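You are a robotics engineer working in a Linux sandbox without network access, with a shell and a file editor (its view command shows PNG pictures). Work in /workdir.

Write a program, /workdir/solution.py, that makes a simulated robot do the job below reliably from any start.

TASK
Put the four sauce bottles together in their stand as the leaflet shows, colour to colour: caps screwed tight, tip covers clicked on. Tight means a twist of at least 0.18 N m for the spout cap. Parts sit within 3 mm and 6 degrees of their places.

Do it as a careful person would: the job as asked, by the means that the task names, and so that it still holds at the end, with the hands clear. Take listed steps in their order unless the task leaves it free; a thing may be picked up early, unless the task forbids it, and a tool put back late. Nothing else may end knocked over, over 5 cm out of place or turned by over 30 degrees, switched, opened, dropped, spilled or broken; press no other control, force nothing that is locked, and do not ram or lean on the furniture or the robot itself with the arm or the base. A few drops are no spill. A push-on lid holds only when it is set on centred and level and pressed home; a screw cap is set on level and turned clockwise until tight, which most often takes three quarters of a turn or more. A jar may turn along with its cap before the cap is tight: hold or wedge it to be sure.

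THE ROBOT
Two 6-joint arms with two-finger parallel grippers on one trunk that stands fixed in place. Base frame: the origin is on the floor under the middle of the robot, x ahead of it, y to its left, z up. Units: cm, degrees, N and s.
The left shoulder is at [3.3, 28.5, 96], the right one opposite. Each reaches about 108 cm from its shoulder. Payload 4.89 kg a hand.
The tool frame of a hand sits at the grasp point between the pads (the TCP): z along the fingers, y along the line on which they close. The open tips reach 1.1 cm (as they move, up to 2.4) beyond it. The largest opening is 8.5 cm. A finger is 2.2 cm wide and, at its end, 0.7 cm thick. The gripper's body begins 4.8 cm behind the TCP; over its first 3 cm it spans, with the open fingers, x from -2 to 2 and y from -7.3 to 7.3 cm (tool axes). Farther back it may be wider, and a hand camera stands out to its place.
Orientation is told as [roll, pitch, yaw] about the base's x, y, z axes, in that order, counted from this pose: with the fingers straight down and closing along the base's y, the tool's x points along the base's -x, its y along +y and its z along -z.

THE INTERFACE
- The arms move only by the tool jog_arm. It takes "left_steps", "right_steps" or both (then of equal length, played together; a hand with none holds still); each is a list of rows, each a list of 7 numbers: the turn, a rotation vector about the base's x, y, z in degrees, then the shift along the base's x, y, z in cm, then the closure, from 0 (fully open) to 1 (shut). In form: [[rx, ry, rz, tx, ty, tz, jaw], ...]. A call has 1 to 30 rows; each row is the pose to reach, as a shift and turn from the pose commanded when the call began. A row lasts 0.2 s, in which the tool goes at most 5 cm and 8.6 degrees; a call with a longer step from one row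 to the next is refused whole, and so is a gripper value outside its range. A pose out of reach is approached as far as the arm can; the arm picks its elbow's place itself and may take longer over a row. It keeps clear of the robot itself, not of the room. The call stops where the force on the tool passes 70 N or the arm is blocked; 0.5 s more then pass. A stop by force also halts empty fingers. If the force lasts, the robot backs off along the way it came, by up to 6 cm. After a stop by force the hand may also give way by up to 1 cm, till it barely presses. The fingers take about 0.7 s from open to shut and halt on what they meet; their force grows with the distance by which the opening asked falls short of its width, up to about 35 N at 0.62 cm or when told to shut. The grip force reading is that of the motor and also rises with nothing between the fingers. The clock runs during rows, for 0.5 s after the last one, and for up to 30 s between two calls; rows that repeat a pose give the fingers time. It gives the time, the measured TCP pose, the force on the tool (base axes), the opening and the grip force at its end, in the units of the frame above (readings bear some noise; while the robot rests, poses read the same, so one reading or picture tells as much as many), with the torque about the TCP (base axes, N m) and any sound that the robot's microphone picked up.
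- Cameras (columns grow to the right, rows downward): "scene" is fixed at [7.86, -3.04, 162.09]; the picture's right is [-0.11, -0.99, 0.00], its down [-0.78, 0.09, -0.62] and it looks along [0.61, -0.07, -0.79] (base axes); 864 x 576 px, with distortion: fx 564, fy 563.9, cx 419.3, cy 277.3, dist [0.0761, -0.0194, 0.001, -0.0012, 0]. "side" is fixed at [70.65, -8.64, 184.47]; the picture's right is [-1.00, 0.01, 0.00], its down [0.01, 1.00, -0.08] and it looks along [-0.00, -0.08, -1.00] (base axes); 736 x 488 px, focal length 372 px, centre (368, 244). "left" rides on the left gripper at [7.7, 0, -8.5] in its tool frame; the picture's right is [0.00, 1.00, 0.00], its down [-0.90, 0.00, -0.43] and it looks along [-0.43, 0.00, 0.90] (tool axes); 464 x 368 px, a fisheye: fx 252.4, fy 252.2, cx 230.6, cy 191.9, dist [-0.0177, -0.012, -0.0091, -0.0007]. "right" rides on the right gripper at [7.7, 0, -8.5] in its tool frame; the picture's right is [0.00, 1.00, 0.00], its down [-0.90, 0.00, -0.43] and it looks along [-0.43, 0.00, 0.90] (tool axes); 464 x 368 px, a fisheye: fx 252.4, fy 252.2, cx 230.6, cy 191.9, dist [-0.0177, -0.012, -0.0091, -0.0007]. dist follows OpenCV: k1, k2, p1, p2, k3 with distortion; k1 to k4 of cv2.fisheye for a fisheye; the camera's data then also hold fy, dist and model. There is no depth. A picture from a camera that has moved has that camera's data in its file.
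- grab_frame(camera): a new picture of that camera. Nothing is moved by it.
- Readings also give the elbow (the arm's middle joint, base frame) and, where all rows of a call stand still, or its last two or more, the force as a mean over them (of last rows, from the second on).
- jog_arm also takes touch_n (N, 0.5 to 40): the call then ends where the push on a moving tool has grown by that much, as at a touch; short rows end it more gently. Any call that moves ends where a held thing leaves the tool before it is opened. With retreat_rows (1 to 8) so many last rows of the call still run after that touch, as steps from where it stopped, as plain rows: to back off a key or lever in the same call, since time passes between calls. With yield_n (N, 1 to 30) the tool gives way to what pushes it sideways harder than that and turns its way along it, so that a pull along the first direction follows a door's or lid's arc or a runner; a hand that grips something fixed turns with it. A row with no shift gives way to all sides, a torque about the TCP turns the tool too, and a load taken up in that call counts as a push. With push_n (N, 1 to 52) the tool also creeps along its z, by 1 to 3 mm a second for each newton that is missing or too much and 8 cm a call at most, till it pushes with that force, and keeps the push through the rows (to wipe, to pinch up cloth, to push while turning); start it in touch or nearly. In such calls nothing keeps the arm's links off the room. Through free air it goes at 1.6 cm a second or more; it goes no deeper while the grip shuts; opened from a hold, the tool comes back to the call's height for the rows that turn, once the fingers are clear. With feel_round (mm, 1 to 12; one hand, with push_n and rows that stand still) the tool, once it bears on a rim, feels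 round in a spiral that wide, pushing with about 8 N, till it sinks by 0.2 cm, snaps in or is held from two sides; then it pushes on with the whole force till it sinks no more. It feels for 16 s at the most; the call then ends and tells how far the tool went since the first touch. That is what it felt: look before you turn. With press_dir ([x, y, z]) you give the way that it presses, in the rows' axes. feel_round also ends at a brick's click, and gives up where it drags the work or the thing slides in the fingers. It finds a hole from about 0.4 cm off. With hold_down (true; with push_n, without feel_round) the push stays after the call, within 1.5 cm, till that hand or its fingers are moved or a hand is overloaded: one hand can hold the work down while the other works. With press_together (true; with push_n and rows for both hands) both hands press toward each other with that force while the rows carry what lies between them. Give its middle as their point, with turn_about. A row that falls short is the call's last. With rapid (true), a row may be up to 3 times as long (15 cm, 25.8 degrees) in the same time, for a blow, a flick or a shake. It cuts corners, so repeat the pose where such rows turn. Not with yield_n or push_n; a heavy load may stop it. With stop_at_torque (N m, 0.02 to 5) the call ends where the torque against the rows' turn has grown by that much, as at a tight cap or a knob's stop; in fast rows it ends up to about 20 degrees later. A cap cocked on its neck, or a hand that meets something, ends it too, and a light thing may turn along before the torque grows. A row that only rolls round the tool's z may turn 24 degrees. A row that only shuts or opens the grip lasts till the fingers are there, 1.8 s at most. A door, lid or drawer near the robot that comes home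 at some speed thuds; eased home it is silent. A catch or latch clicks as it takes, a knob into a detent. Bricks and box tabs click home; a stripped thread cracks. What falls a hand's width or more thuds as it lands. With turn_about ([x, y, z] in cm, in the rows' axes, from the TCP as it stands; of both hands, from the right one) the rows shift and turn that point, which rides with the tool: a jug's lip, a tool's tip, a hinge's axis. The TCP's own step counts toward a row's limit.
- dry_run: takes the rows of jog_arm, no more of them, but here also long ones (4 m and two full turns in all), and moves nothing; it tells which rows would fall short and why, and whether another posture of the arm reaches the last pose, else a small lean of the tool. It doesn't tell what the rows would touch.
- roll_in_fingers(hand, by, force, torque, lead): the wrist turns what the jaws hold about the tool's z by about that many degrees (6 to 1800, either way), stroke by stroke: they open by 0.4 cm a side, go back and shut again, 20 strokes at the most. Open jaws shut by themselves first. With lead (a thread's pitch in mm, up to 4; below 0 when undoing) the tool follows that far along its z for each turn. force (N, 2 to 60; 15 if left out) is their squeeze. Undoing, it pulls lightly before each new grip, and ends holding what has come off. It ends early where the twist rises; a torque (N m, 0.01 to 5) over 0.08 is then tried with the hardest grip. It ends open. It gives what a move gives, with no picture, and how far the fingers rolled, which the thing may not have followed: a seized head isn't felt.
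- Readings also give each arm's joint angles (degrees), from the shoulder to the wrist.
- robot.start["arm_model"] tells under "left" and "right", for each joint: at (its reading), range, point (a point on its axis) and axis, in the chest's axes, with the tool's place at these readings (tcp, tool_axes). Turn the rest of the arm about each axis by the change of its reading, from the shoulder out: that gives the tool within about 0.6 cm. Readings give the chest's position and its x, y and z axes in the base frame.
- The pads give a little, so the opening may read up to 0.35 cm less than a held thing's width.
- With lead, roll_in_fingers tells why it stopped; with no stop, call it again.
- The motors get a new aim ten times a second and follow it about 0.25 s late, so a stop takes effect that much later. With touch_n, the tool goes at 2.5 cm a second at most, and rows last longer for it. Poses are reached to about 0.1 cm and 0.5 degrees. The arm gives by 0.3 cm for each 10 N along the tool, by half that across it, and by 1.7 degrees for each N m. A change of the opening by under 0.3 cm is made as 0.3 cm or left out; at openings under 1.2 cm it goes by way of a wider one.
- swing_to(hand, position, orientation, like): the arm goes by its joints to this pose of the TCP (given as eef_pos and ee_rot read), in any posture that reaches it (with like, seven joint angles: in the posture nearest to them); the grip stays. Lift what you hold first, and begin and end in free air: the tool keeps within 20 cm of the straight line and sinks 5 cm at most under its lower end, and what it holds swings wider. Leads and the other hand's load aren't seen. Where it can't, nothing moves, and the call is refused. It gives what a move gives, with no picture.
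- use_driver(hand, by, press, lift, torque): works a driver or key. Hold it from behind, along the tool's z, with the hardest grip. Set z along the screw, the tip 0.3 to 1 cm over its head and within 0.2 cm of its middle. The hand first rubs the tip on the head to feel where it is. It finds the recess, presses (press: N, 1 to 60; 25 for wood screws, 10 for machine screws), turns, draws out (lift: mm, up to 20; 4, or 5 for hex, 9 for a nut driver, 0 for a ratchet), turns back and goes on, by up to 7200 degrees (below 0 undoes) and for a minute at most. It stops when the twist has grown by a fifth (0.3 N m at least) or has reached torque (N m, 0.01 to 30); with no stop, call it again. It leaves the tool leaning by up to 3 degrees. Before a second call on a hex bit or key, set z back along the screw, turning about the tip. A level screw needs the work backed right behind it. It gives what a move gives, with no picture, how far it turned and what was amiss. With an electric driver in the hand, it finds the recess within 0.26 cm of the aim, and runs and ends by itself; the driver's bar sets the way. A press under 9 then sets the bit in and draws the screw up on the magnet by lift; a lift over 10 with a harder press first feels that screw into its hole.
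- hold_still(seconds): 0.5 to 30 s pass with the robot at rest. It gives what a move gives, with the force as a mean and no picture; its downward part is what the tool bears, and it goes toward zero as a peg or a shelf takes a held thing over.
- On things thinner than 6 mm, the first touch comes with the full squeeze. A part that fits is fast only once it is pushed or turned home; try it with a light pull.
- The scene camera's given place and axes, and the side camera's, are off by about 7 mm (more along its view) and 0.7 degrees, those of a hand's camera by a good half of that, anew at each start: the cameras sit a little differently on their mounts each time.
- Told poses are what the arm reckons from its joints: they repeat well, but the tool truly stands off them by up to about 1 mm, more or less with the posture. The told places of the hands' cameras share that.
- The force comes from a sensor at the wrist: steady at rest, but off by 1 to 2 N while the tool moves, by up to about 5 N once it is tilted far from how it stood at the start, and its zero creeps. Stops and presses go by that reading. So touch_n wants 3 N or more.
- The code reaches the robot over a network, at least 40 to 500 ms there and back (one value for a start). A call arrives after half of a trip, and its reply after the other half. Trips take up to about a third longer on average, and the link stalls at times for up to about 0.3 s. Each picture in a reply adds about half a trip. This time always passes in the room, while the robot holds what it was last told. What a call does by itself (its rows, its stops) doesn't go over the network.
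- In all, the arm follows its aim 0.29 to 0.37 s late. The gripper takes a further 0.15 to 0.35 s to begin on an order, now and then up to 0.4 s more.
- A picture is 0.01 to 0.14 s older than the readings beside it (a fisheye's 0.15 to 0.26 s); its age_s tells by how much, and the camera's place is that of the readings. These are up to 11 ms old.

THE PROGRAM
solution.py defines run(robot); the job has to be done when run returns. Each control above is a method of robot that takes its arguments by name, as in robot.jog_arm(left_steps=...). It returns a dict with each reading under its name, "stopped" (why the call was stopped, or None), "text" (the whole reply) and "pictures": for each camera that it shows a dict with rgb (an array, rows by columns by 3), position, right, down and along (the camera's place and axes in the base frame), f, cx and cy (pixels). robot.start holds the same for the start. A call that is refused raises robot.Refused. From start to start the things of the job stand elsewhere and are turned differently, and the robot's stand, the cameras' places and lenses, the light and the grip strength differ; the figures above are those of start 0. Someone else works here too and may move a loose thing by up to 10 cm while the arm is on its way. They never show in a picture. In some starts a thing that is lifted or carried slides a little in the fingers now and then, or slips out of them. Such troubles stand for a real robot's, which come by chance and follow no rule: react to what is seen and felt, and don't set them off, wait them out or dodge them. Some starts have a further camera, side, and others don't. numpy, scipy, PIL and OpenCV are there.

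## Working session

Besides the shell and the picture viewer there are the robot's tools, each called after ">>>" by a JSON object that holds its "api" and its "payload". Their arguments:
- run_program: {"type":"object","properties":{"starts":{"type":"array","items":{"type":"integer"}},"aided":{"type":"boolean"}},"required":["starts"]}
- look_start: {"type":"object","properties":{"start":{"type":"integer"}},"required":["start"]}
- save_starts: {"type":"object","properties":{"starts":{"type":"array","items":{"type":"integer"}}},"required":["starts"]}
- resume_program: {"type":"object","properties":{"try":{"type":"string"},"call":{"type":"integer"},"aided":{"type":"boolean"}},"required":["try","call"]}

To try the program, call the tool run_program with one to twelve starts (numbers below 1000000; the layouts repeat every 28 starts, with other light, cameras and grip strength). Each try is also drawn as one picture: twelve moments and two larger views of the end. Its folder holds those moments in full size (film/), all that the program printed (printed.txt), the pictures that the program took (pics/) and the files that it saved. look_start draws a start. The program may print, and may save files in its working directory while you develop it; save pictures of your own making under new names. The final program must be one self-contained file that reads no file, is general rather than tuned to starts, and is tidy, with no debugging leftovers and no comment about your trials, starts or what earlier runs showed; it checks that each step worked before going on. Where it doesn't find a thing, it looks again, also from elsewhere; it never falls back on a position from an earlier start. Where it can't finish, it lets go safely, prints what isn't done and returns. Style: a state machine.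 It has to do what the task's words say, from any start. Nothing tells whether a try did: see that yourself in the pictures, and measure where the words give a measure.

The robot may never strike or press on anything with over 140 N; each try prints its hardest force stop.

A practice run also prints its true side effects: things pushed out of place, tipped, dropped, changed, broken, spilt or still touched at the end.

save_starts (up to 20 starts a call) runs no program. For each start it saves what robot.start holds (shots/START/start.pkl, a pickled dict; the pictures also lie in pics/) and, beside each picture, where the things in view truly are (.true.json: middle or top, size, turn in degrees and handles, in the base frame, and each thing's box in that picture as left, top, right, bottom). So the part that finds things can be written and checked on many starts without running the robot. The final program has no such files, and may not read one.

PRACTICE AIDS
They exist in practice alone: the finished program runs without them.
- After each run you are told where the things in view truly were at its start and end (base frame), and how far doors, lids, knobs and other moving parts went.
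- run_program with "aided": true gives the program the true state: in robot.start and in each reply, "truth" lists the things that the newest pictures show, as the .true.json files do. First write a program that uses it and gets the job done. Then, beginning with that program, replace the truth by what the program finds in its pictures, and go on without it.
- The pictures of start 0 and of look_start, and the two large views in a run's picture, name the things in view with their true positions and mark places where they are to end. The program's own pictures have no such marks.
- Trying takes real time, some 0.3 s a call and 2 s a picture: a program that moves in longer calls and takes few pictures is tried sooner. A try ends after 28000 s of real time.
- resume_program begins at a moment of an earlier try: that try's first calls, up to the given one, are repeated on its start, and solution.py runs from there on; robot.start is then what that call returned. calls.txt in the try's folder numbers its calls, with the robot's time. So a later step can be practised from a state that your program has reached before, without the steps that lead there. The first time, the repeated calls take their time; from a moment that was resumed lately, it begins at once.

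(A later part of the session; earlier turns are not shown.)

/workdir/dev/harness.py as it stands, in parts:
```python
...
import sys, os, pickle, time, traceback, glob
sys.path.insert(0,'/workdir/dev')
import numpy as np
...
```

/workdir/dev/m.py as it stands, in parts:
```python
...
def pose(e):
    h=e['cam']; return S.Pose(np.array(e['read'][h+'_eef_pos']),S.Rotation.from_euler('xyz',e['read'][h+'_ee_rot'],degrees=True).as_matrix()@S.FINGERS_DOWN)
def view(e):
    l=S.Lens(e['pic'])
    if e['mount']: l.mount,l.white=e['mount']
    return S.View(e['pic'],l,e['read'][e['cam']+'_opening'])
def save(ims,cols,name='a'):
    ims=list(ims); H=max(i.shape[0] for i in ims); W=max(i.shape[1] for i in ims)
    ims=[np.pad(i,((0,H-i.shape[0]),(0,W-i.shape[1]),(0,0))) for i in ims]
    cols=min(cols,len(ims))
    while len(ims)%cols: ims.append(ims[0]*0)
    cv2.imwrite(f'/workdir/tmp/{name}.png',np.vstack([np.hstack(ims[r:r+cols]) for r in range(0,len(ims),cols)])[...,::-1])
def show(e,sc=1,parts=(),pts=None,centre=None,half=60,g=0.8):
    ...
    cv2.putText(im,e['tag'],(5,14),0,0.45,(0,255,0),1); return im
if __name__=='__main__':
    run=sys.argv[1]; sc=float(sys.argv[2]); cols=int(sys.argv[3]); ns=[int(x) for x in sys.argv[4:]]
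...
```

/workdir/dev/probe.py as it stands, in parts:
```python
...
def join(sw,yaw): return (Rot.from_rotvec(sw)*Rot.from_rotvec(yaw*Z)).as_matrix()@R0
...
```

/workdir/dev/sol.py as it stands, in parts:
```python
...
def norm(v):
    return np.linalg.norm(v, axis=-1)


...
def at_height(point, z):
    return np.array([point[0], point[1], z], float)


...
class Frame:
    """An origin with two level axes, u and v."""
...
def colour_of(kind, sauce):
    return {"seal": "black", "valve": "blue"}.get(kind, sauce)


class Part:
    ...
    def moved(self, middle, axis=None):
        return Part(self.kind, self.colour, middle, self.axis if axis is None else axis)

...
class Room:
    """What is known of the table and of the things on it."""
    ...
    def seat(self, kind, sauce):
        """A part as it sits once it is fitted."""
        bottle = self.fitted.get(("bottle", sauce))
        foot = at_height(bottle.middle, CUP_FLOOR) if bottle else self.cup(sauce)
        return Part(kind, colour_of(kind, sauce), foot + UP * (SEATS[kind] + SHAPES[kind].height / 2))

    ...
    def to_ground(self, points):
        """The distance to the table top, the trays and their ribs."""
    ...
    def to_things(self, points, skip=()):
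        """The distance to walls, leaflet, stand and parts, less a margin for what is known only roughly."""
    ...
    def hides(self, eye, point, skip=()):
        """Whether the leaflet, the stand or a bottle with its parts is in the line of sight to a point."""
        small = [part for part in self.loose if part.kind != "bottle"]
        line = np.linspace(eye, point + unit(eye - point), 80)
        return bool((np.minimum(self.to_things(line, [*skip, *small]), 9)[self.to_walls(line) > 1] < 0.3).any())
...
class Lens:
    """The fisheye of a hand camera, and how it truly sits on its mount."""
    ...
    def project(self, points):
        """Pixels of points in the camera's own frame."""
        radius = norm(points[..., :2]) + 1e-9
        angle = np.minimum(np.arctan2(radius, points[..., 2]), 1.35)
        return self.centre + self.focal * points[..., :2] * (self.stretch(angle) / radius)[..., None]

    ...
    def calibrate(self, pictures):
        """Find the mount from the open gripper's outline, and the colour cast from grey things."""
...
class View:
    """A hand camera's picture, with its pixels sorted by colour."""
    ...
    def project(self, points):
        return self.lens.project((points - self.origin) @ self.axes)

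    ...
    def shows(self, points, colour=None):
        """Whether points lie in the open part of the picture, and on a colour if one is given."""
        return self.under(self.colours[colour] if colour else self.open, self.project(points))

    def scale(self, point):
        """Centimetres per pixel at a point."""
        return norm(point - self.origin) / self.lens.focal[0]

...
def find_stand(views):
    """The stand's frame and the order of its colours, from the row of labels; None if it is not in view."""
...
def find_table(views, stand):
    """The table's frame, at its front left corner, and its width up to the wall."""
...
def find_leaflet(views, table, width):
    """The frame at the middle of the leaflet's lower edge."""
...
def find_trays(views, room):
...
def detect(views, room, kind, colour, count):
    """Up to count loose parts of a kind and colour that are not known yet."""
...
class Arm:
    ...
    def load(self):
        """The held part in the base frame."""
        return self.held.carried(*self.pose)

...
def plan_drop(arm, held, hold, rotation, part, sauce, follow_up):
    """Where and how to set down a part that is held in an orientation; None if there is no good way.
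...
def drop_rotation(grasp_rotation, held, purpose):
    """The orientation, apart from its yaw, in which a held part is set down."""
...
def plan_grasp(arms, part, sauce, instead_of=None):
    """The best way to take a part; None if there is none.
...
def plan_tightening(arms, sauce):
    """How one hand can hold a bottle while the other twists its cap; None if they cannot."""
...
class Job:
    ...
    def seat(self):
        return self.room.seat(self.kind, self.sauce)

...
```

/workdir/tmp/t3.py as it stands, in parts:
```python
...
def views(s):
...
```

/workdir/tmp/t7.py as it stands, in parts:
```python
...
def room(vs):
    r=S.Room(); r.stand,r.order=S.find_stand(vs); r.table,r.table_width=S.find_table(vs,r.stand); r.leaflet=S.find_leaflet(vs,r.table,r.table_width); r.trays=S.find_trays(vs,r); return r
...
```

>>> {"api": "run_program", "payload": {"starts": [47,48,49,50,51,52,53,54,55], "aided": true}}

```text
start 47: the program ran to its end; ended at 41 s after 20 calls; force stops 0; side effects: none; picture: runs/032_start47/film.png
truly, at the start (base frame, cm): bottle stand middle [66.1, -6.9, 74.4], turned -44.0 degrees; chocolate bottle middle [46.4, 16.5, 79.1], turned -45.0 degrees; neck seal middle [37.5, 14.7, 73.6], turned -45.0 degrees; drip valve middle [76.5, -0.1, 73.0], turned 152.0 degrees; caramel bottle middle [63.3, 33.7, 78.5], turned -27.0 degrees; neck seal middle [43.9, 8.3, 73.6], turned -45.0 degrees; drip valve middle [86.5, -27.5, 73.6], turned -45.0 degrees; berry bottle middle [55.4, 14.5, 79.1], turned -111.0 degrees; neck seal middle [36.2, 6.9, 73.6], turned -45.0 degrees; drip valve middle [63.2, -25.5, 73.0], turned 163.0 degrees; mint bottle middle [71.3, 8.3, 78.5], turned 136.0 degrees; neck seal middle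 [43.3, 0.6, 73.6], turned -45.0 degrees; drip valve middle [94.9, -46.1, 73.0], turned -64.0 degrees; spout cap middle [95.3, -18.7, 75.3], turned -45.0 degrees; tip cover middle [78.3, -44.6, 72.7], turned -81.0 degrees; spout cap middle [64.7, -35.6, 74.2], turned -70.0 degrees
truly, at the end (base frame, cm): bottle stand middle [66.1, -6.9, 74.4], turned -44.0 degrees; chocolate bottle middle [46.4, 16.5, 79.1], turned -45.0 degrees; neck seal middle [37.5, 14.7, 73.6], turned -45.0 degrees; drip valve middle [76.5, -0.1, 73.0], turned 152.0 degrees; caramel bottle middle [63.3, 33.7, 78.5], turned -27.0 degrees; neck seal middle [43.9, 8.3, 73.6], turned -45.0 degrees; drip valve middle [86.5, -27.5, 73.6], turned -45.0 degrees; berry bottle middle [55.4, 14.5, 79.1], turned -111.0 degrees; neck seal middle [36.2, 6.9, 73.6], turned -45.0 degrees; drip valve middle [63.2, -25.5, 73.0], turned 163.0 degrees; mint bottle middle [71.3, 8.3, 78.5], turned 136.0 degrees; neck seal middle [43.3, 0.6, 73.6], turned -45.0 degrees; drip valve middle [94.9, -46.1, 73.0], turned -64.0 degrees; spout cap middle [95.3, -18.7, 75.3], turned -45.0 degrees; tip cover middle [78.3, -44.6, 72.7], turned -81.0 degrees; spout cap middle [64.7, -35.6, 74.2], turned -70.0 degrees
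stopped by harness
calls 20 t 40.2 cpu 17 setbacks 0

start 48: the program ran to its end; ended at 45 s after 20 calls; force stops 0; side effects: none; picture: runs/032_start48/film.png
truly, at the start (base frame, cm): bottle stand middle [69.5, 3.6, 74.4], turned -45.0 degrees; chocolate bottle middle [50.9, 27.7, 79.1], turned -44.0 degrees; neck seal middle [42.1, 25.7, 73.6], turned -44.0 degrees; drip valve middle [66.0, -20.7, 73.0], turned -101.0 degrees; caramel bottle middle [58.0, 21.3, 79.1], turned 102.0 degrees; neck seal middle [48.6, 19.5, 73.6], turned -44.0 degrees; drip valve middle [90.0, -16.9, 73.6], turned -45.0 degrees; berry bottle middle [75.6, 16.6, 78.5], turned 41.0 degrees; neck seal middle [40.8, 17.9, 73.6], turned -44.0 degrees; drip valve middle [80.2, -33.9, 73.0], turned 89.0 degrees; mint bottle middle [58.5, -7.8, 78.5], turned 6.0 degrees; neck seal middle [48.0, 11.7, 73.6], turned -44.0 degrees; drip valve middle [102.9, -26.5, 73.0], turned -50.0 degrees; spout cap middle [98.9, -8.1, 75.3], turned -45.0 degrees; tip cover middle [63.5, -15.5, 72.7], turned 66.0 degrees; spout cap middle [99.6, -15.9, 75.3], turned -45.0 degrees
truly, at the end (base frame, cm): bottle stand middle [69.5, 3.6, 74.4], turned -45.0 degrees; chocolate bottle middle [50.9, 27.7, 79.1], turned -44.0 degrees; neck seal middle [42.1, 25.7, 73.6], turned -44.0 degrees; drip valve middle [66.0, -20.7, 73.0], turned -101.0 degrees; caramel bottle middle [58.0, 21.3, 79.1], turned 102.0 degrees; neck seal middle [48.6, 19.5, 73.6], turned -44.0 degrees; drip valve middle [90.0, -16.9, 73.6], turned -45.0 degrees; berry bottle middle [75.6, 16.6, 78.5], turned 41.0 degrees; neck seal middle [40.8, 17.9, 73.6], turned -44.0 degrees; drip valve middle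 [80.2, -33.9, 73.0], turned 89.0 degrees; mint bottle middle [58.5, -7.8, 78.5], turned 6.0 degrees; neck seal middle [48.0, 11.7, 73.6], turned -44.0 degrees; drip valve middle [102.9, -26.5, 73.0], turned -50.0 degrees; spout cap middle [98.9, -8.1, 75.3], turned -45.0 degrees; tip cover middle [63.5, -15.5, 72.7], turned 66.0 degrees; spout cap middle [99.6, -15.9, 75.3], turned -45.0 degrees
stopped by harness
calls 20 t 44.3 cpu 17 setbacks 0

start 49: the program ran to its end; ended at 39 s after 20 calls; force stops 0; side effects: none; picture: runs/032_start49/film.png
truly, at the start (base frame, cm): bottle stand middle [73.0, 0.1, 74.4], turned -45.0 degrees; chocolate bottle middle [54.0, 24.8, 79.1], turned -45.0 degrees; neck seal middle [45.1, 23.0, 73.6], turned -45.0 degrees; drip valve middle [76.2, 13.7, 73.0], turned -91.0 degrees; caramel bottle middle [56.0, 33.4, 79.1], turned -45.0 degrees; neck seal middle [51.5, 16.7, 73.6], turned -45.0 degrees; drip valve middle [93.0, -20.7, 73.6], turned -45.0 degrees; berry bottle middle [53.6, -1.2, 78.5], turned 59.0 degrees; neck seal middle [43.7, 15.3, 73.6], turned -45.0 degrees; drip valve middle [89.9, 5.7, 73.0], turned 7.0 degrees; mint bottle middle [65.7, 40.8, 78.5], turned 31.0 degrees; neck seal middle [50.8, 8.9, 73.6], turned -45.0 degrees; drip valve middle [93.3, -27.4, 73.6], turned -45.0 degrees; spout cap middle [94.6, -39.4, 73.7], turned 138.0 degrees; tip cover middle [83.8, 4.1, 72.7], turned -134.0 degrees; spout cap middle [108.4, -31.7, 74.2], turned 106.0 degrees
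truly, at the end (base frame, cm): bottle stand middle [73.0, 0.1, 74.4], turned -45.0 degrees; chocolate bottle middle [54.0, 24.8, 79.1], turned -45.0 degrees; neck seal middle [45.1, 23.0, 73.6], turned -45.0 degrees; drip valve middle [76.2, 13.7, 73.0], turned -91.0 degrees; caramel bottle middle [56.0, 33.4, 79.1], turned -45.0 degrees; neck seal middle [51.5, 16.7, 73.6], turned -45.0 degrees; drip valve middle [93.0, -20.7, 73.6], turned -45.0 degrees; berry bottle middle [53.6, -1.2, 78.5], turned 59.0 degrees; neck seal middle [43.7, 15.3, 73.6], turned -45.0 degrees; drip valve middle [89.9, 5.7, 73.0], turned 7.0 degrees; mint bottle middle [65.7, 40.8, 78.5], turned 31.0 degrees; neck seal middle [50.8, 8.9, 73.6], turned -45.0 degrees; drip valve middle [93.3, -27.4, 73.6], turned -45.0 degrees; spout cap middle [94.6, -39.4, 73.7], turned 138.0 degrees; tip cover middle [83.8, 4.1, 72.7], turned -134.0 degrees; spout cap middle [108.4, -31.7, 74.2], turned 106.0 degrees
stopped by harness
calls 20 t 38.8 cpu 17 setbacks 0

start 50: the program ran to its end; ended at 37 s after 20 calls; force stops 0; side effects: none; picture: runs/032_start50/film.png
truly, at the start (base frame, cm): bottle stand middle [65.7, -5.7, 74.4], turned -43.0 degrees; chocolate bottle middle [46.9, 17.7, 79.1], turned -45.0 degrees; neck seal middle [38.0, 16.0, 73.6], turned -45.0 degrees; drip valve middle [62.7, -18.0, 73.0], turned 155.0 degrees; caramel bottle middle [66.1, 9.6, 78.5], turned -87.0 degrees; neck seal middle [44.4, 9.6, 73.6], turned -45.0 degrees; drip valve middle [86.4, -25.2, 73.6], turned -42.0 degrees; berry bottle middle [45.8, -7.8, 78.5], turned 132.0 degrees; neck seal middle [36.6, 8.2, 73.6], turned -45.0 degrees; drip valve middle [63.9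, -32.1, 73.0], turned 78.0 degrees; mint bottle middle [59.2, 36.2, 78.5], turned 140.0 degrees; neck seal middle [43.7, 1.8, 73.6], turned -45.0 degrees; drip valve middle [104.3, -35.6, 73.0], turned -109.0 degrees; spout cap middle [81.2, -1.4, 73.7], turned 138.0 degrees; tip cover middle [71.1, -36.6, 72.7], turned 104.0 degrees; spout cap middle [95.9, -23.6, 75.3], turned -42.0 degrees
truly, at the end (base frame, cm): bottle stand middle [65.7, -5.7, 74.4], turned -43.0 degrees; chocolate bottle middle [46.9, 17.7, 79.1], turned -45.0 degrees; neck seal middle [38.0, 16.0, 73.6], turned -45.0 degrees; drip valve middle [62.7, -18.0, 73.0], turned 155.0 degrees; caramel bottle middle [66.1, 9.6, 78.5], turned -87.0 degrees; neck seal middle [44.4, 9.6, 73.6], turned -45.0 degrees; drip valve middle [86.4, -25.2, 73.6], turned -42.0 degrees; berry bottle middle [45.8, -7.8, 78.5], turned 132.0 degrees; neck seal middle [36.6, 8.2, 73.6], turned -45.0 degrees; drip valve middle [63.9, -32.1, 73.0], turned 78.0 degrees; mint bottle middle [59.2, 36.2, 78.5], turned 140.0 degrees; neck seal middle [43.7, 1.8, 73.6], turned -45.0 degrees; drip valve middle [104.3, -35.6, 73.0], turned -109.0 degrees; spout cap middle [81.2, -1.4, 73.7], turned 138.0 degrees; tip cover middle [71.1, -36.6, 72.7], turned 104.0 degrees; spout cap middle [95.9, -23.6, 75.3], turned -42.0 degrees
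stopped by harness
calls 20 t 37.1 cpu 17 setbacks 0

start 51: the program ran to its end; ended at 40 s after 20 calls; force stops 0; side effects: none; picture: runs/032_start51/film.png
truly, at the start (base frame, cm): bottle stand middle [66.0, -7.0, 74.4], turned -45.0 degrees; chocolate bottle middle [46.7, 17.4, 79.1], turned -49.0 degrees; neck seal middle [37.8, 16.3, 73.6], turned -49.0 degrees; drip valve middle [52.8, -7.7, 73.0], turned 138.0 degrees; caramel bottle middle [78.7, 3.0, 78.5], turned -160.0 degrees; neck seal middle [43.6, 9.5, 73.6], turned -49.0 degrees; drip valve middle [86.5, -27.5, 73.6], turned -45.0 degrees; berry bottle middle [56.9, 12.1, 79.1], turned 127.0 degrees; neck seal middle [35.8, 8.6, 73.6], turned -49.0 degrees; drip valve middle [59.0, -23.6, 73.0], turned -87.0 degrees; mint bottle middle [54.5, 19.8, 79.1], turned -49.0 degrees; neck seal middle [42.3, 1.7, 73.6], turned -49.0 degrees; drip valve middle [105.6, -34.8, 73.0], turned -41.0 degrees; spout cap middle [94.1, -49.0, 73.7], turned -65.0 degrees; tip cover middle [81.3, -48.1, 72.7], turned -157.0 degrees; spout cap middle [96.0, -26.5, 75.3], turned -45.0 degrees
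truly, at the end (base frame, cm): bottle stand middle [66.0, -7.0, 74.4], turned -45.0 degrees; chocolate bottle middle [46.7, 17.4, 79.1], turned -49.0 degrees; neck seal middle [37.8, 16.3, 73.6], turned -49.0 degrees; drip valve middle [52.8, -7.7, 73.0], turned 138.0 degrees; caramel bottle middle [78.7, 3.0, 78.5], turned -160.0 degrees; neck seal middle [43.6, 9.5, 73.6], turned -49.0 degrees; drip valve middle [86.5, -27.5, 73.6], turned -45.0 degrees; berry bottle middle [56.9, 12.1, 79.1], turned 127.0 degrees; neck seal middle [35.8, 8.6, 73.6], turned -49.0 degrees; drip valve middle [59.0, -23.6, 73.0], turned -87.0 degrees; mint bottle middle [54.5, 19.8, 79.1], turned -49.0 degrees; neck seal middle [42.3, 1.7, 73.6], turned -49.0 degrees; drip valve middle [105.6, -34.8, 73.0], turned -41.0 degrees; spout cap middle [94.1, -49.0, 73.7], turned -65.0 degrees; tip cover middle [81.3, -48.1, 72.7], turned -157.0 degrees; spout cap middle [96.0, -26.5, 75.3], turned -45.0 degrees
stopped by harness
calls 20 t 39.2 cpu 17 setbacks 0

start 52: the program ran to its end; ended at 44 s after 20 calls; force stops 0; side effects: none; picture: runs/032_start52/film.png
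truly, at the start (base frame, cm): bottle stand middle [72.6, 7.0, 74.4], turned -44.0 degrees; chocolate bottle middle [54.0, 31.9, 79.1], turned -45.0 degrees; neck seal middle [45.1, 30.1, 73.6], turned -45.0 degrees; drip valve middle [67.0, -5.5, 73.0], turned 35.0 degrees; caramel bottle middle [77.9, 18.5, 78.5], turned 65.0 degrees; neck seal middle [51.5, 23.7, 73.6], turned -45.0 degrees; drip valve middle [93.5, -13.4, 73.6], turned -45.0 degrees; berry bottle middle [53.9, 4.2, 78.5], turned 168.0 degrees; neck seal middle [43.7, 22.3, 73.6], turned -45.0 degrees; drip valve middle [85.0, 12.5, 73.0], turned 126.0 degrees; mint bottle middle [59.4, 36.9, 79.1], turned 126.0 degrees; neck seal middle [50.8, 16.0, 73.6], turned -45.0 degrees; drip valve middle [73.3, -11.4, 73.0], turned -114.0 degrees; spout cap middle [75.3, -17.5, 73.7], turned -97.0 degrees; tip cover middle [102.5, -32.9, 72.7], turned -107.0 degrees; spout cap middle [103.1, -12.3, 75.3], turned -45.0 degrees
truly, at the end (base frame, cm): bottle stand middle [72.6, 7.0, 74.4], turned -44.0 degrees; chocolate bottle middle [54.0, 31.9, 79.1], turned -45.0 degrees; neck seal middle [45.1, 30.1, 73.6], turned -45.0 degrees; drip valve middle [67.0, -5.5, 73.0], turned 35.0 degrees; caramel bottle middle [77.9, 18.5, 78.5], turned 65.0 degrees; neck seal middle [51.5, 23.7, 73.6], turned -45.0 degrees; drip valve middle [93.5, -13.4, 73.6], turned -45.0 degrees; berry bottle middle [53.9, 4.2, 78.5], turned 168.0 degrees; neck seal middle [43.7, 22.3, 73.6], turned -45.0 degrees; drip valve middle [85.0, 12.5, 73.0], turned 126.0 degrees; mint bottle middle [59.4, 36.9, 79.1], turned 126.0 degrees; neck seal middle [50.8, 16.0, 73.6], turned -45.0 degrees; drip valve middle [73.3, -11.4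, 73.0], turned -114.0 degrees; spout cap middle [75.3, -17.5, 73.7], turned -97.0 degrees; tip cover middle [102.5, -32.9, 72.7], turned -107.0 degrees; spout cap middle [103.1, -12.3, 75.3], turned -45.0 degrees
stopped by harness
calls 20 t 43.5 cpu 17 setbacks 0

start 53: the program ran to its end; ended at 39 s after 20 calls; force stops 0; side effects: none; picture: runs/032_start53/film.png
truly, at the start (base frame, cm): bottle stand middle [73.0, -7.0, 74.4], turned -45.0 degrees; chocolate bottle middle [54.0, 17.7, 79.1], turned -45.0 degrees; neck seal middle [45.1, 16.0, 73.6], turned -45.0 degrees; drip valve middle [74.0, -33.5, 73.0], turned -96.0 degrees; caramel bottle middle [71.4, 12.3, 78.5], turned 46.0 degrees; neck seal middle [51.5, 9.6, 73.6], turned -45.0 degrees; drip valve middle [93.5, -27.5, 73.6], turned -45.0 degrees; berry bottle middle [62.4, -16.1, 78.5], turned -119.0 degrees; neck seal middle [43.7, 8.2, 73.6], turned -45.0 degrees; drip valve middle [107.7, -38.8, 73.0], turned -144.0 degrees; mint bottle middle [70.6, 33.5, 78.5], turned -133.0 degrees; neck seal middle [50.8, 1.8, 73.6], turned -45.0 degrees; drip valve middle [93.9, -34.2, 73.6], turned -45.0 degrees; spout cap middle [88.1, -49.6, 73.7], turned -91.0 degrees; tip cover middle [71.6, -19.6, 72.7], turned -166.0 degrees; spout cap middle [101.6, -46.0, 74.2], turned 12.0 degrees
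truly, at the end (base frame, cm): bottle stand middle [73.0, -7.0, 74.4], turned -45.0 degrees; chocolate bottle middle [54.0, 17.7, 79.1], turned -45.0 degrees; neck seal middle [45.1, 16.0, 73.6], turned -45.0 degrees; drip valve middle [74.0, -33.5, 73.0], turned -96.0 degrees; caramel bottle middle [71.4, 12.3, 78.5], turned 46.0 degrees; neck seal middle [51.5, 9.6, 73.6], turned -45.0 degrees; drip valve middle [93.5, -27.5, 73.6], turned -45.0 degrees; berry bottle middle [62.4, -16.1, 78.5], turned -119.0 degrees; neck seal middle [43.7, 8.2, 73.6], turned -45.0 degrees; drip valve middle [107.7, -38.8, 73.0], turned -144.0 degrees; mint bottle middle [70.6, 33.5, 78.5], turned -133.0 degrees; neck seal middle [50.8, 1.8, 73.6], turned -45.0 degrees; drip valve middle [93.9, -34.2, 73.6], turned -45.0 degrees; spout cap middle [88.1, -49.6, 73.7], turned -91.0 degrees; tip cover middle [71.6, -19.6, 72.7], turned -166.0 degrees; spout cap middle [101.6, -46.0, 74.2], turned 12.0 degrees
stopped by harness
calls 20 t 38.8 cpu 17 setbacks 0

start 54: the program ran to its end; ended at 37 s after 20 calls; force stops 0; side effects: none; picture: runs/032_start54/film.png
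truly, at the start (base frame, cm): bottle stand middle [76.7, 4.8, 74.4], turned -46.0 degrees; chocolate bottle middle [57.5, 28.3, 79.1], turned -45.0 degrees; neck seal middle [48.7, 26.6, 73.6], turned -45.0 degrees; drip valve middle [95.9, -41.1, 73.0], turned -66.0 degrees; caramel bottle middle [77.8, 22.4, 78.5], turned -76.0 degrees; neck seal middle [55.0, 20.2, 73.6], turned -45.0 degrees; drip valve middle [97.1, -16.9, 73.6], turned -45.0 degrees; berry bottle middle [47.1, 6.5, 78.5], turned 109.0 degrees; neck seal middle [47.2, 18.8, 73.6], turned -45.0 degrees; drip valve middle [73.8, -12.3, 73.0], turned 144.0 degrees; mint bottle middle [68.9, 27.5, 79.1], turned -43.0 degrees; neck seal middle [54.3, 12.4, 73.6], turned -45.0 degrees; drip valve middle [86.7, -29.4, 73.0], turned -131.0 degrees; spout cap middle [105.9, -8.1, 75.3], turned -45.0 degrees; tip cover middle [62.1, 1.0, 72.7], turned -28.0 degrees; spout cap middle [90.8, 5.7, 74.2], turned -42.0 degrees
truly, at the end (base frame, cm): bottle stand middle [76.7, 4.8, 74.4], turned -46.0 degrees; chocolate bottle middle [57.5, 28.3, 79.1], turned -45.0 degrees; neck seal middle [48.7, 26.6, 73.6], turned -45.0 degrees; drip valve middle [95.9, -41.1, 73.0], turned -66.0 degrees; caramel bottle middle [77.8, 22.4, 78.5], turned -76.0 degrees; neck seal middle [55.0, 20.2, 73.6], turned -45.0 degrees; drip valve middle [97.1, -16.9, 73.6], turned -45.0 degrees; berry bottle middle [47.1, 6.5, 78.5], turned 109.0 degrees; neck seal middle [47.2, 18.8, 73.6], turned -45.0 degrees; drip valve middle [73.8, -12.3, 73.0], turned 144.0 degrees; mint bottle middle [68.9, 27.5, 79.1], turned -43.0 degrees; neck seal middle [54.3, 12.4, 73.6], turned -45.0 degrees; drip valve middle [86.7, -29.4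, 73.0], turned -131.0 degrees; spout cap middle [105.9, -8.1, 75.3], turned -45.0 degrees; tip cover middle [62.1, 1.0, 72.7], turned -28.0 degrees; spout cap middle [90.8, 5.7, 74.2], turned -42.0 degrees
stopped by harness
calls 20 t 37.2 cpu 16 setbacks 0

start 55: the program ran to its end; ended at 33 s after 20 calls; force stops 0; side effects: none; picture: runs/032_start55/film.png
truly, at the start (base frame, cm): bottle stand middle [73.0, -14.1, 74.4], turned -45.0 degrees; chocolate bottle middle [54.0, 10.7, 79.1], turned -45.0 degrees; neck seal middle [45.1, 8.9, 73.6], turned -45.0 degrees; drip valve middle [66.3, -21.7, 73.0], turned 162.0 degrees; caramel bottle middle [46.3, -11.8, 78.5], turned -12.0 degrees; neck seal middle [51.5, 2.5, 73.6], turned -45.0 degrees; drip valve middle [93.0, -35.0, 73.6], turned -46.0 degrees; berry bottle middle [58.1, -15.3, 78.5], turned -91.0 degrees; neck seal middle [43.7, 1.1, 73.6], turned -45.0 degrees; drip valve middle [83.2, -41.9, 73.6], turned 135.0 degrees; mint bottle middle [76.2, 4.5, 78.5], turned 133.0 degrees; neck seal middle [50.8, -5.2, 73.6], turned -45.0 degrees; drip valve middle [61.0, -25.3, 73.0], turned -40.0 degrees; spout cap middle [102.0, -26.2, 75.3], turned -46.0 degrees; tip cover middle [97.6, -58.1, 72.7], turned 13.0 degrees; spout cap middle [103.7, -48.9, 74.2], turned -131.0 degrees
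truly, at the end (base frame, cm): bottle stand middle [73.0, -14.1, 74.4], turned -45.0 degrees; chocolate bottle middle [54.0, 10.7, 79.1], turned -45.0 degrees; neck seal middle [45.1, 8.9, 73.6], turned -45.0 degrees; drip valve middle [66.3, -21.7, 73.0], turned 162.0 degrees; caramel bottle middle [46.3, -11.8, 78.5], turned -12.0 degrees; neck seal middle [51.5, 2.5, 73.6], turned -45.0 degrees; drip valve middle [93.0, -35.0, 73.6], turned -46.0 degrees; berry bottle middle [58.1, -15.3, 78.5], turned -91.0 degrees; neck seal middle [43.7, 1.1, 73.6], turned -45.0 degrees; drip valve middle [83.2, -41.9, 73.6], turned 135.0 degrees; mint bottle middle [76.2, 4.5, 78.5], turned 133.0 degrees; neck seal middle [50.8, -5.2, 73.6], turned -45.0 degrees; drip valve middle [61.0, -25.3, 73.0], turned -40.0 degrees; spout cap middle [102.0, -26.2, 75.3], turned -46.0 degrees; tip cover middle [97.6, -58.1, 72.7], turned 13.0 degrees; spout cap middle [103.7, -48.9, 74.2], turned -131.0 degrees
stopped by harness
calls 20 t 33.2 cpu 17 setbacks 0
```

```bash
cd /workdir; cat tmp/t7.py | head -30; cat > dev/lay.py <<'E'
"lay.py [-s] starts: survey from logged pictures (-s: redo), check against truth, plan every part"
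from m import *
import time
from collections import Counter
NAMES={'bottle':'bottle','seal':'neck seal','valve':'drip valve','cap':'spout cap','cover':'tip cover'}
class L:
    def __init__(s): s.reply={}; [s.set(h,S.PARKED[h],8.53) for h in S.HANDS]
    def set(s,h,pose,w): s.reply.update({h+'_eef_pos':pose.position,h+'_ee_rot':S.Rotation.from_matrix(pose.rotation@S.FINGERS_DOWN).as_euler('xyz',degrees=True),h+'_opening':w})
def survey_views(s):
    if s<38:
        sys.path.insert(0,'/workdir/tmp'); import t7
        vs,T,O=t7.views(s); return vs,T
    E=[pickle.load(open(f,'rb')) for f in sorted(glob.glob(f'/workdir/runs/03[12]_start{s}/log/[0-9]*.pkl'))]
    vs=[]
    for h in('left','right'):
        P=[e['pic'] for e in E if e['cam']==h]; l=S.Lens(P[0]); l.calibrate(P); vs+=[S.View(p,l,8.53) for p in P]
    T={(t['name'],tuple(t['centre'])):t for e in E for t in e['truth'] or []}
    return vs,list(T.values())
def room_of(s,redo=False):
    f=f'/workdir/tmp/lay{s}.pkl'
    if os.path.exists(f) and not redo: return pickle.load(open(f,'rb'))
    vs,T=survey_views(s); room=S.Room(); found=S.find_stand(vs)
    room.table,room.table_width=S.find_table(vs,found[0]); room.leaflet=S.find_leaflet(vs,room.table,room.table_width)
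    room.trays=S.find_trays(vs,room); room.stand,room.order=found
    for kind in S.SEATS:
        for c,n in Counter(S.colour_of(kind,x) for x in S.SAUCES).items(): room.loose+=S.detect(vs,room,kind,c,n)
    room.ribs=[S.Frame(S.at_height(p.middle,72),room.table.yaw) for p in room.loose if p.kind=='seal']
    pickle.dump((room,T),open(f,'wb')); return room,T
def arms_of(r):
    l=L(); arms=[S.Arm(l,h,r) for h in S.HANDS]; arms[0].other,arms[1].other=arms[1],arms[0]; return arms
def check(s,r,T):
    out=[]
    for t in T:
        k=[k for k,n in NAMES.items() if t['name'].endswith(n)]
        if not k: continue
        P=[p for p in r.loose if p.kind==k[0]]; p=min(P,key=lambda p:S.norm(p.middle-t['centre'])); d=S.norm(p.middle-t['centre'])
        if d>0.6 or abs(p.tilt-t['tilt'])>8: out.append(f"{t['name']} {t['centre']} tilt {t['tilt']}: d={d:.1f} tilt {p.tilt:.0f}")
    miss=[(k,c) for k in S.SEATS for c,n in Counter(S.colour_of(k,x) for x in S.SAUCES).items() if sum((p.kind,p.colour)==(k,c) for p in r.loose)<n]
    print(s,'truth',len(T),'missing',miss,'trays',len(r.trays),out,flush=True)
def plan(s,r):
    r=pickle.loads(pickle.dumps(r)); arms=arms_of(r); out=[]
    for kind in S.SEATS:
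        for sauce in r.order:
            P=[p for p in r.loose if p.kind==kind and p.colour==S.colour_of(kind,sauce)]
            if P:
                p=P[0]; txt=f"{sauce[0]}{kind} {S.norm((p.middle-S.ARM_BASE['right'])*S.FLAT):.0f}/{p.tilt:.0f}:"
                for n in range(4):
                    t=time.time(); g=S.plan_grasp(arms,p,sauce)
                    if not g: txt+='NONE'; break
                    txt+=f" {g.arm.hand[0]}{g.purpose}{S.HOLDS[kind].index(g.hold) if g.hold in S.HOLDS[kind] else ''}({g.pose.lean:.0f},c{g.cost:.0f}"+(f",{time.time()-t:.0f}s)" if time.time()-t>2 else ')')
                    if g.purpose=='fit': break
                    r.loose.remove(p)
                    if g.purpose=='push': p=p.moved(p.middle+g.way)
                    else: p=S.plan_drop(g.arm,g.held,g.hold,S.drop_rotation(g.pose.rotation,g.held,g.purpose),p,sauce,g.purpose=='move').part
                    r.loose.append(p)
                r.loose.remove(p)
                if not g or n>(kind=='cap') or g.cost>9 or g.arm.hand=='left' or 'move' in txt: out.append(txt)
            r.fitted[kind,sauce]=r.seat(kind,sauce)
        if kind=='cap': out+=[f'NO TIGHTEN {x}' for x in r.order if S.plan_tightening(arms,x) is None]
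    print('    ',' | '.join(out),flush=True)
if __name__=='__main__':
    redo='-s' in sys.argv
    for s in [int(a) for a in sys.argv[1:] if a[0]!='-']:
        r,T=room_of(s,redo); check(s,r,T)
        if '-n' not in sys.argv: plan(s,r)
E
cd dev; export OMP_NUM_THREADS=1 OPENBLAS_NUM_THREADS=1; (timeout 560 python lay.py $(seq 28 41) > ../tmp/o1.txt 2>&1 & timeout 560 python lay.py $(seq 42 55) > ../tmp/o2.txt 2>&1; wait); cat ../tmp/o1.txt ../tmp/o2.txt
```

```text
import sys; sys.path.insert(0,'/workdir/tmp')
from t3 import *
np.set_printoptions(precision=2,suppress=True,linewidth=170)
def room(vs):
    r=S.Room(); r.stand,r.order=S.find_stand(vs); r.table,r.table_width=S.find_table(vs,r.stand); r.leaflet=S.find_leaflet(vs,r.table,r.table_width); r.trays=S.find_trays(vs,r); return r
if __name__=='__main__':
  for s in range(28,38):
    vs,T,O=views(s); r=room(vs); t=time.time()
    for name,z,b,d in(('bottle',85.3,(1.9,),0.7),('seal',73.65,(1.2,2.9),2.05)):
        sp=S.table_map(r,z); M=np.sort([S.ring_map(v,sp,b,d) for v in vs],0)[-2:].mean(0)
        P=np.array([t['centre'] for t in T if name in t['name']])
        pk=S.peaks(M,sp,0.0,4)[:6]
        print(s,name,[(round(float(M[S.norm(sp-p)<1e-3][0]),2),round(float(S.norm((P-p)[:,:2]).min()),1)) for p in pk],round(time.time()-t,1))
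28 truth 16 missing [] trays 2 []
     gvalve 88/0: rraise0(15,c7) rfit0(0,c1) | bcap 95/120: rmove0(23,c15) rraise0(45,c12) rfit0(0,c1) | ycover 104/90: rmove0(45,c18) rfit0(45,c3) | rcover 101/90: rmove0(30,c15) rfit0(38,c3) | gcover 61/90: rmove0(8,c15) rfit0(45,c4)
29 truth 16 missing [] trays 2 ['drip valve [95.0, -11.4, 73.6] tilt 0: d=0.2 tilt 135', 'spout cap [88.6, 14.4, 73.7] tilt 121: d=1.6 tilt 90']
     ybottle 93/0: lfit0(0,c2) | rbottle 94/0: lfit0(0,c2) | gbottle 110/0: lfit0(0,c2) | gvalve 94/135: rmove1(15,c17) rmove1(0,c17) rmove1(0,c17) rmove1(0,c17) | rcap 97/90: rmove0(17,c17) rraise0(38,c9) rfit0(0,c1) | ycover 87/90:NONE | rcover 77/90: rmove1(15,c17) rfit0(38,c3)
30 truth 16 missing [] trays 2 []
     gbottle 92/0: lfit0(0,c2) | gvalve 93/0: rraise0(8,c7) rfit0(0,c1) | ycover 73/90: rmove0(0,c15) rfit0(38,c3) | rcover 95/90: lmove0(8,c17) rfit0(38,c3)
31 truth 16 missing [] trays 2 ['drip valve [77.3, -40.4, 73.3] tilt 17: d=0.4 tilt 0', 'neck seal [43.7, 1.8, 73.6] tilt 0: d=0.9 tilt 0']
     rbottle 95/0: lfit0(0,c2) | gvalve 88/0: rraise0(15,c7) rfit0(0,c1) | bcap 81/121: rmove0(8,c15) rraise0(53,c12) rfit0(0,c1) | ycap 106/90:NONE | rcover 99/90: rmove1(23,c17) rfit0(45,c3)
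32 truth 16 missing [] trays 2 []
     ybottle 99/0: lfit0(0,c2) | gvalve 83/0: rraise0(23,c8) rfit0(0,c1) | bcover 88/90: rmove0(0,c15) rfit0(45,c3) | rcover 100/90: rmove0(53,c20) rfit0(45,c3) | gcover 82/90: rmove0(0,c15) rfit0(38,c3)
33 truth 16 missing [] trays 2 []
     yvalve 92/0: rraise0(8,c7) rfit0(0,c1) | rvalve 92/0: rraise0(8,c7) rfit0(0,c1) | gvalve 92/1: rraise0(8,c7) rfit0(0,c1) | ycover 92/90: rmove0(8,c16) rfit0(38,c3) | gcover 73/90: rmove1(0,c17) rfit0(38,c3)
34 truth 16 missing [] trays 2 ['spout cap [99.4, -54.8, 74.2] tilt 90: d=0.8 tilt 121']
     ybottle 95/0: lfit0(0,c2) | bvalve 92/0: rraise0(8,c7) rfit0(0,c1) | gvalve 98/1: rraise0(23,c7) rfit0(0,c1) | ycap 95/121: rmove0(26,c20) rraise0(53,c12) rfit0(0,c1) | ycover 91/90: rmove0(8,c16) rfit0(45,c3)
35 truth 16 missing [] trays 2 []
     ycap 100/90: rmove0(30,c15) rraise0(45,c9) rfit0(0,c1) | bcover 67/90: rmove0(8,c16) rfit0(45,c3) | ycover 88/90: rmove0(23,c15) rfit0(38,c3) | rcover 63/90: rmove0(0,c15) rfit0(38,c4)
36 truth 16 missing [] trays 2 []
     ybottle 90/0: lfit0(0,c3) | yvalve 92/1: lfit0(0,c3) | bcap 84/121: rmove0(8,c15) rraise0(45,c12) rfit0(0,c1) | ycap 100/90: rmove0(23,c15) rraise0(38,c9) rfit0(0,c1)
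37 truth 16 missing [] trays 2 []
     ybottle 90/0: lfit0(0,c2) | rbottle 110/0: lfit0(0,c6) | gbottle 90/0: lfit0(0,c2) | yvalve 93/1: lfit0(0,c3) | rvalve 96/0: lfit0(0,c3) | ycover 103/90: rmove1(38,c18) rfit0(38,c3)
38 truth 16 missing [] trays 2 []
     ycover 71/90: rmove1(38,c18) rfit0(38,c3) | rcover 86/90:NONE | gcover 89/90: lfit0(45,c7)
39 truth 16 missing [] trays 2 ['spout cap [80.8, -38.2, 74.1] tilt 102: d=0.2 tilt 92']
     rvalve 97/0: rraise0(15,c7) rfit0(0,c1) | gvalve 93/1: rraise0(15,c7) rfit0(0,c1) | bcover 88/90: rmove1(23,c17) rfit0(38,c3) | gcover 86/90: lmove0(8,c18) rfit0(38,c3)
40 truth 16 missing [] trays 2 ['drip valve [85.5, -4.2, 73.0] tilt 0: d=0.1 tilt 180']
     ybottle 99/0: lfit0(0,c2) | yvalve 88/180: rmove1(0,c17,3s) rmove1(0,c17,12s) rmove1(0,c17,12s) rmove1(0,c17,12s) | bcover 81/90: rmove0(0,c15) rfit0(38,c3) | ycover 93/90: rmove0(15,c15) rfit0(45,c3)
41 truth 16 missing [] trays 2 []
     bcover 83/90:NONE | ycover 95/90: rmove0(23,c15) rfit0(45,c3) | rcover 76/90: rmove0(0,c15) rfit0(45,c3) | gcover 103/90: rmove2(45,c20) rfit0(45,c3)
42 truth 16 missing [] trays 2 ['drip valve [86.0, 6.1, 73.0] tilt 0: d=0.5 tilt 180', 'drip valve [93.5, -27.5, 73.6] tilt 0: d=0.3 tilt 135', 'drip valve [83.3, -39.4, 73.3] tilt 17: d=0.5 tilt 1']
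     gbottle 97/0: rraise0(23,c7) rfit0(0,c1) | bvalve 93/180: rmove1(8,c17,9s) rmove1(0,c17,13s) rmove1(0,c17,13s) rmove1(0,c17,13s) | gvalve 89/135: rmove1(8,c17) rmove0(45,c16) rmove0(45,c16) rmove0(45,c16) | bcover 98/90: rmove2(45,c20) rfit0(38,c3) | ycover 67/90: rmove0(0,c15) rfit0(45,c4) | gcover 105/90: rmove0(45,c17) rfit0(38,c4)
43 truth 16 missing [] trays 2 ['drip valve [94.2, -11.5, 73.6] tilt 0: d=0.1 tilt 180']
     ybottle 98/0: lfit0(0,c2) | gbottle 94/0: lfit0(0,c2) | gvalve 93/180: rmove1(8,c17,10s) rmove1(0,c17,13s) rmove1(0,c17,13s) rmove1(0,c17,14s) | bcap 100/121: lmove0(0,c17) rraise0(53,c12) rfit0(0,c1) | rcover 75/90: rmove0(0,c15) rfit0(38,c3) | gcover 105/90: rmove1(45,c18) rfit0(38,c3)
44 truth 16 missing [] trays 2 []
     gvalve 101/1: rraise0(30,c8) rfit0(0,c1) | ycover 95/90: rmove0(38,c16) rfit0(45,c3) | rcover 58/90: rmove0(0,c15) rfit0(38,c4)
45 truth 16 missing [] trays 2 []
     ybottle 94/0: lfit0(0,c2) | ycover 79/90: rmove0(0,c15) rfit0(38,c3)
46 truth 16 missing [] trays 2 []
     gvalve 104/0: rraise0(38,c9) rfit0(0,c1) | bcover 93/90: rmove0(8,c15) rfit0(45,c3) | ycover 81/90:NONE | gcover 97/90: rmove1(23,c17) rfit0(38,c3)
47 truth 16 missing [] trays 2 []
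     ybottle 95/0: lfit0(0,c2) | gvalve 89/0: rraise0(15,c7) rfit0(0,c1) | rcap 98/90: rmove0(30,c19) rraise0(38,c9) rfit0(0,c1) | rcover 61/90: rmove0(0,c15) rfit0(38,c4)
48 truth 16 missing [] trays 2 []
     rbottle 91/0: lfit0(0,c3) | gvalve 98/1: rraise0(23,c7) rfit0(0,c1) | ycover 76/90: rmove0(15,c15) rfit0(45,c3)
49 truth 16 missing [] trays 2 []
     ybottle 90/0: lfit0(0,c2) | gbottle 102/0: rraise0(30,c8) rfit0(0,c1) | yvalve 97/0: lfit0(0,c4) | ycap 103/90: rmove0(30,c22) rraise0(38,c9) rfit0(0,c1) | bcover 91/90: lmove0(8,c18) rfit0(38,c3) | rcover 72/90: rmove0(0,c15) rfit0(38,c3) | gcover 88/90: lfit0(38,c6)
50 truth 16 missing [] trays 2 ['neck seal [38.0, 16.0, 73.6] tilt 0: d=0.7 tilt 0']
     gbottle 94/0: lfit0(0,c2) | gvalve 99/0: rraise0(23,c7) rfit0(0,c1) | bcap 85/120: rmove0(0,c15) rraise0(53,c12) rfit0(0,c1) | ycover 80/90: rmove0(8,c19) rfit0(38,c3)
51 truth 16 missing [] trays 2 []
     rvalve 100/1: rraise0(30,c8) rfit0(0,c1) | bcap 88/121:NONE | gcover 53/90: rmove0(0,c15) rfit0(38,c4)
52 truth 16 missing [] trays 2 []
     ybottle 94/0: lfit0(0,c3) | gbottle 95/0: lfit0(0,c2) | rvalve 92/1: rraise0(8,c7) rfit0(0,c1) | gvalve 96/1: lfit0(0,c3) | rcover 72/90: rmove0(0,c15) rfit0(38,c3)
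53 truth 16 missing [] trays 2 []
     gbottle 99/0: rraise0(23,c7) rfit0(0,c1) | gvalve 102/1: rraise0(30,c8) rfit0(0,c1) | bcap 83/120: rmove0(0,c15) rraise0(53,c12) rfit0(0,c1) | ycap 96/90: rmove0(38,c16) rraise0(30,c10) rfit0(0,c1) | bcover 69/90: rmove0(0,c15) rfit0(38,c4) | rcover 94/90: rmove0(15,c15) rfit0(38,c3) | gcover 86/90: rmove0(8,c15) rfit0(38,c4)
54 truth 16 missing [] trays 2 ['drip valve [73.8, -12.3, 73.0] tilt 0: d=0.4 tilt 135']
     ybottle 96/0: lfit0(0,c3) | gbottle 93/0: rraise0(15,c7) rfit0(0,c1) | rvalve 95/0: rraise0(15,c7) rfit0(0,c1) | gvalve 74/135: rmove1(30,c17) rmove1(0,c17) rmove1(0,c17) rmove1(0,c17) | ycap 97/89: lmove0(8,c17) rraise0(45,c9) rfit0(0,c1)
55 truth 16 missing [] trays 2 []
     bcover 93/90: rmove0(23,c15) rfit0(38,c3) | gcover 85/90: rmove0(8,c15) rfit0(38,c3)
```

```bash
cd /workdir/dev; cat > ../tmp/none.py <<'E'
import sys; sys.path.insert(0,'/workdir/dev')
from lay import *
ims=[]
for s,kind,col in ((29,'cover','yellow'),(31,'cap','yellow'),(38,'cover','red'),(41,'cover','brown'),(46,'cover','yellow'),(51,'cap','brown')):
    r,T=room_of(s); vs,_=survey_views(s); p=[p for p in r.loose if (p.kind,p.colour)==(kind,col)][0]
    v=min((v for v in vs if v.shows(p.middle) and not r.hides(v.origin,p.middle,[p])),key=lambda v:v.scale(p.middle))
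    g=np.arange(-12,12,0.05); P=p.middle+np.dstack([-g[:,None]+0*g,-g+0*g[:,None],0*g+0*g[:,None]]); px=v.project(P).astype('f4')
    im=cv2.remap(np.clip(v.rgb,0,255).astype('u1'),px[...,0],px[...,1],cv2.INTER_CUBIC)
    st=r.to_ground(S.at_height([0,0],0)+P*S.FLAT+S.UP*73.0)<0; im[st^np.roll(st,1,0)]=(255,0,255); im[st^np.roll(st,1,1)]=(255,0,255)
    w=r.to_things(P,[p])<0; im[w^np.roll(w,1,0)]=(255,255,0); im[w^np.roll(w,1,1)]=(255,255,0)
    cv2.arrowedLine(im,(240,240),(int(240-p.axis[1]*60),int(240-p.axis[0]*60)),(0,0,0),1)
    cv2.putText(im,f'{s} {p} {p.middle.round(1)} {p.tilt:.0f}',(5,14),0,0.5,(0,0,255),1); ims.append(im)
save(ims,3)
E
python ../tmp/none.py
```

```text
(no output)
```

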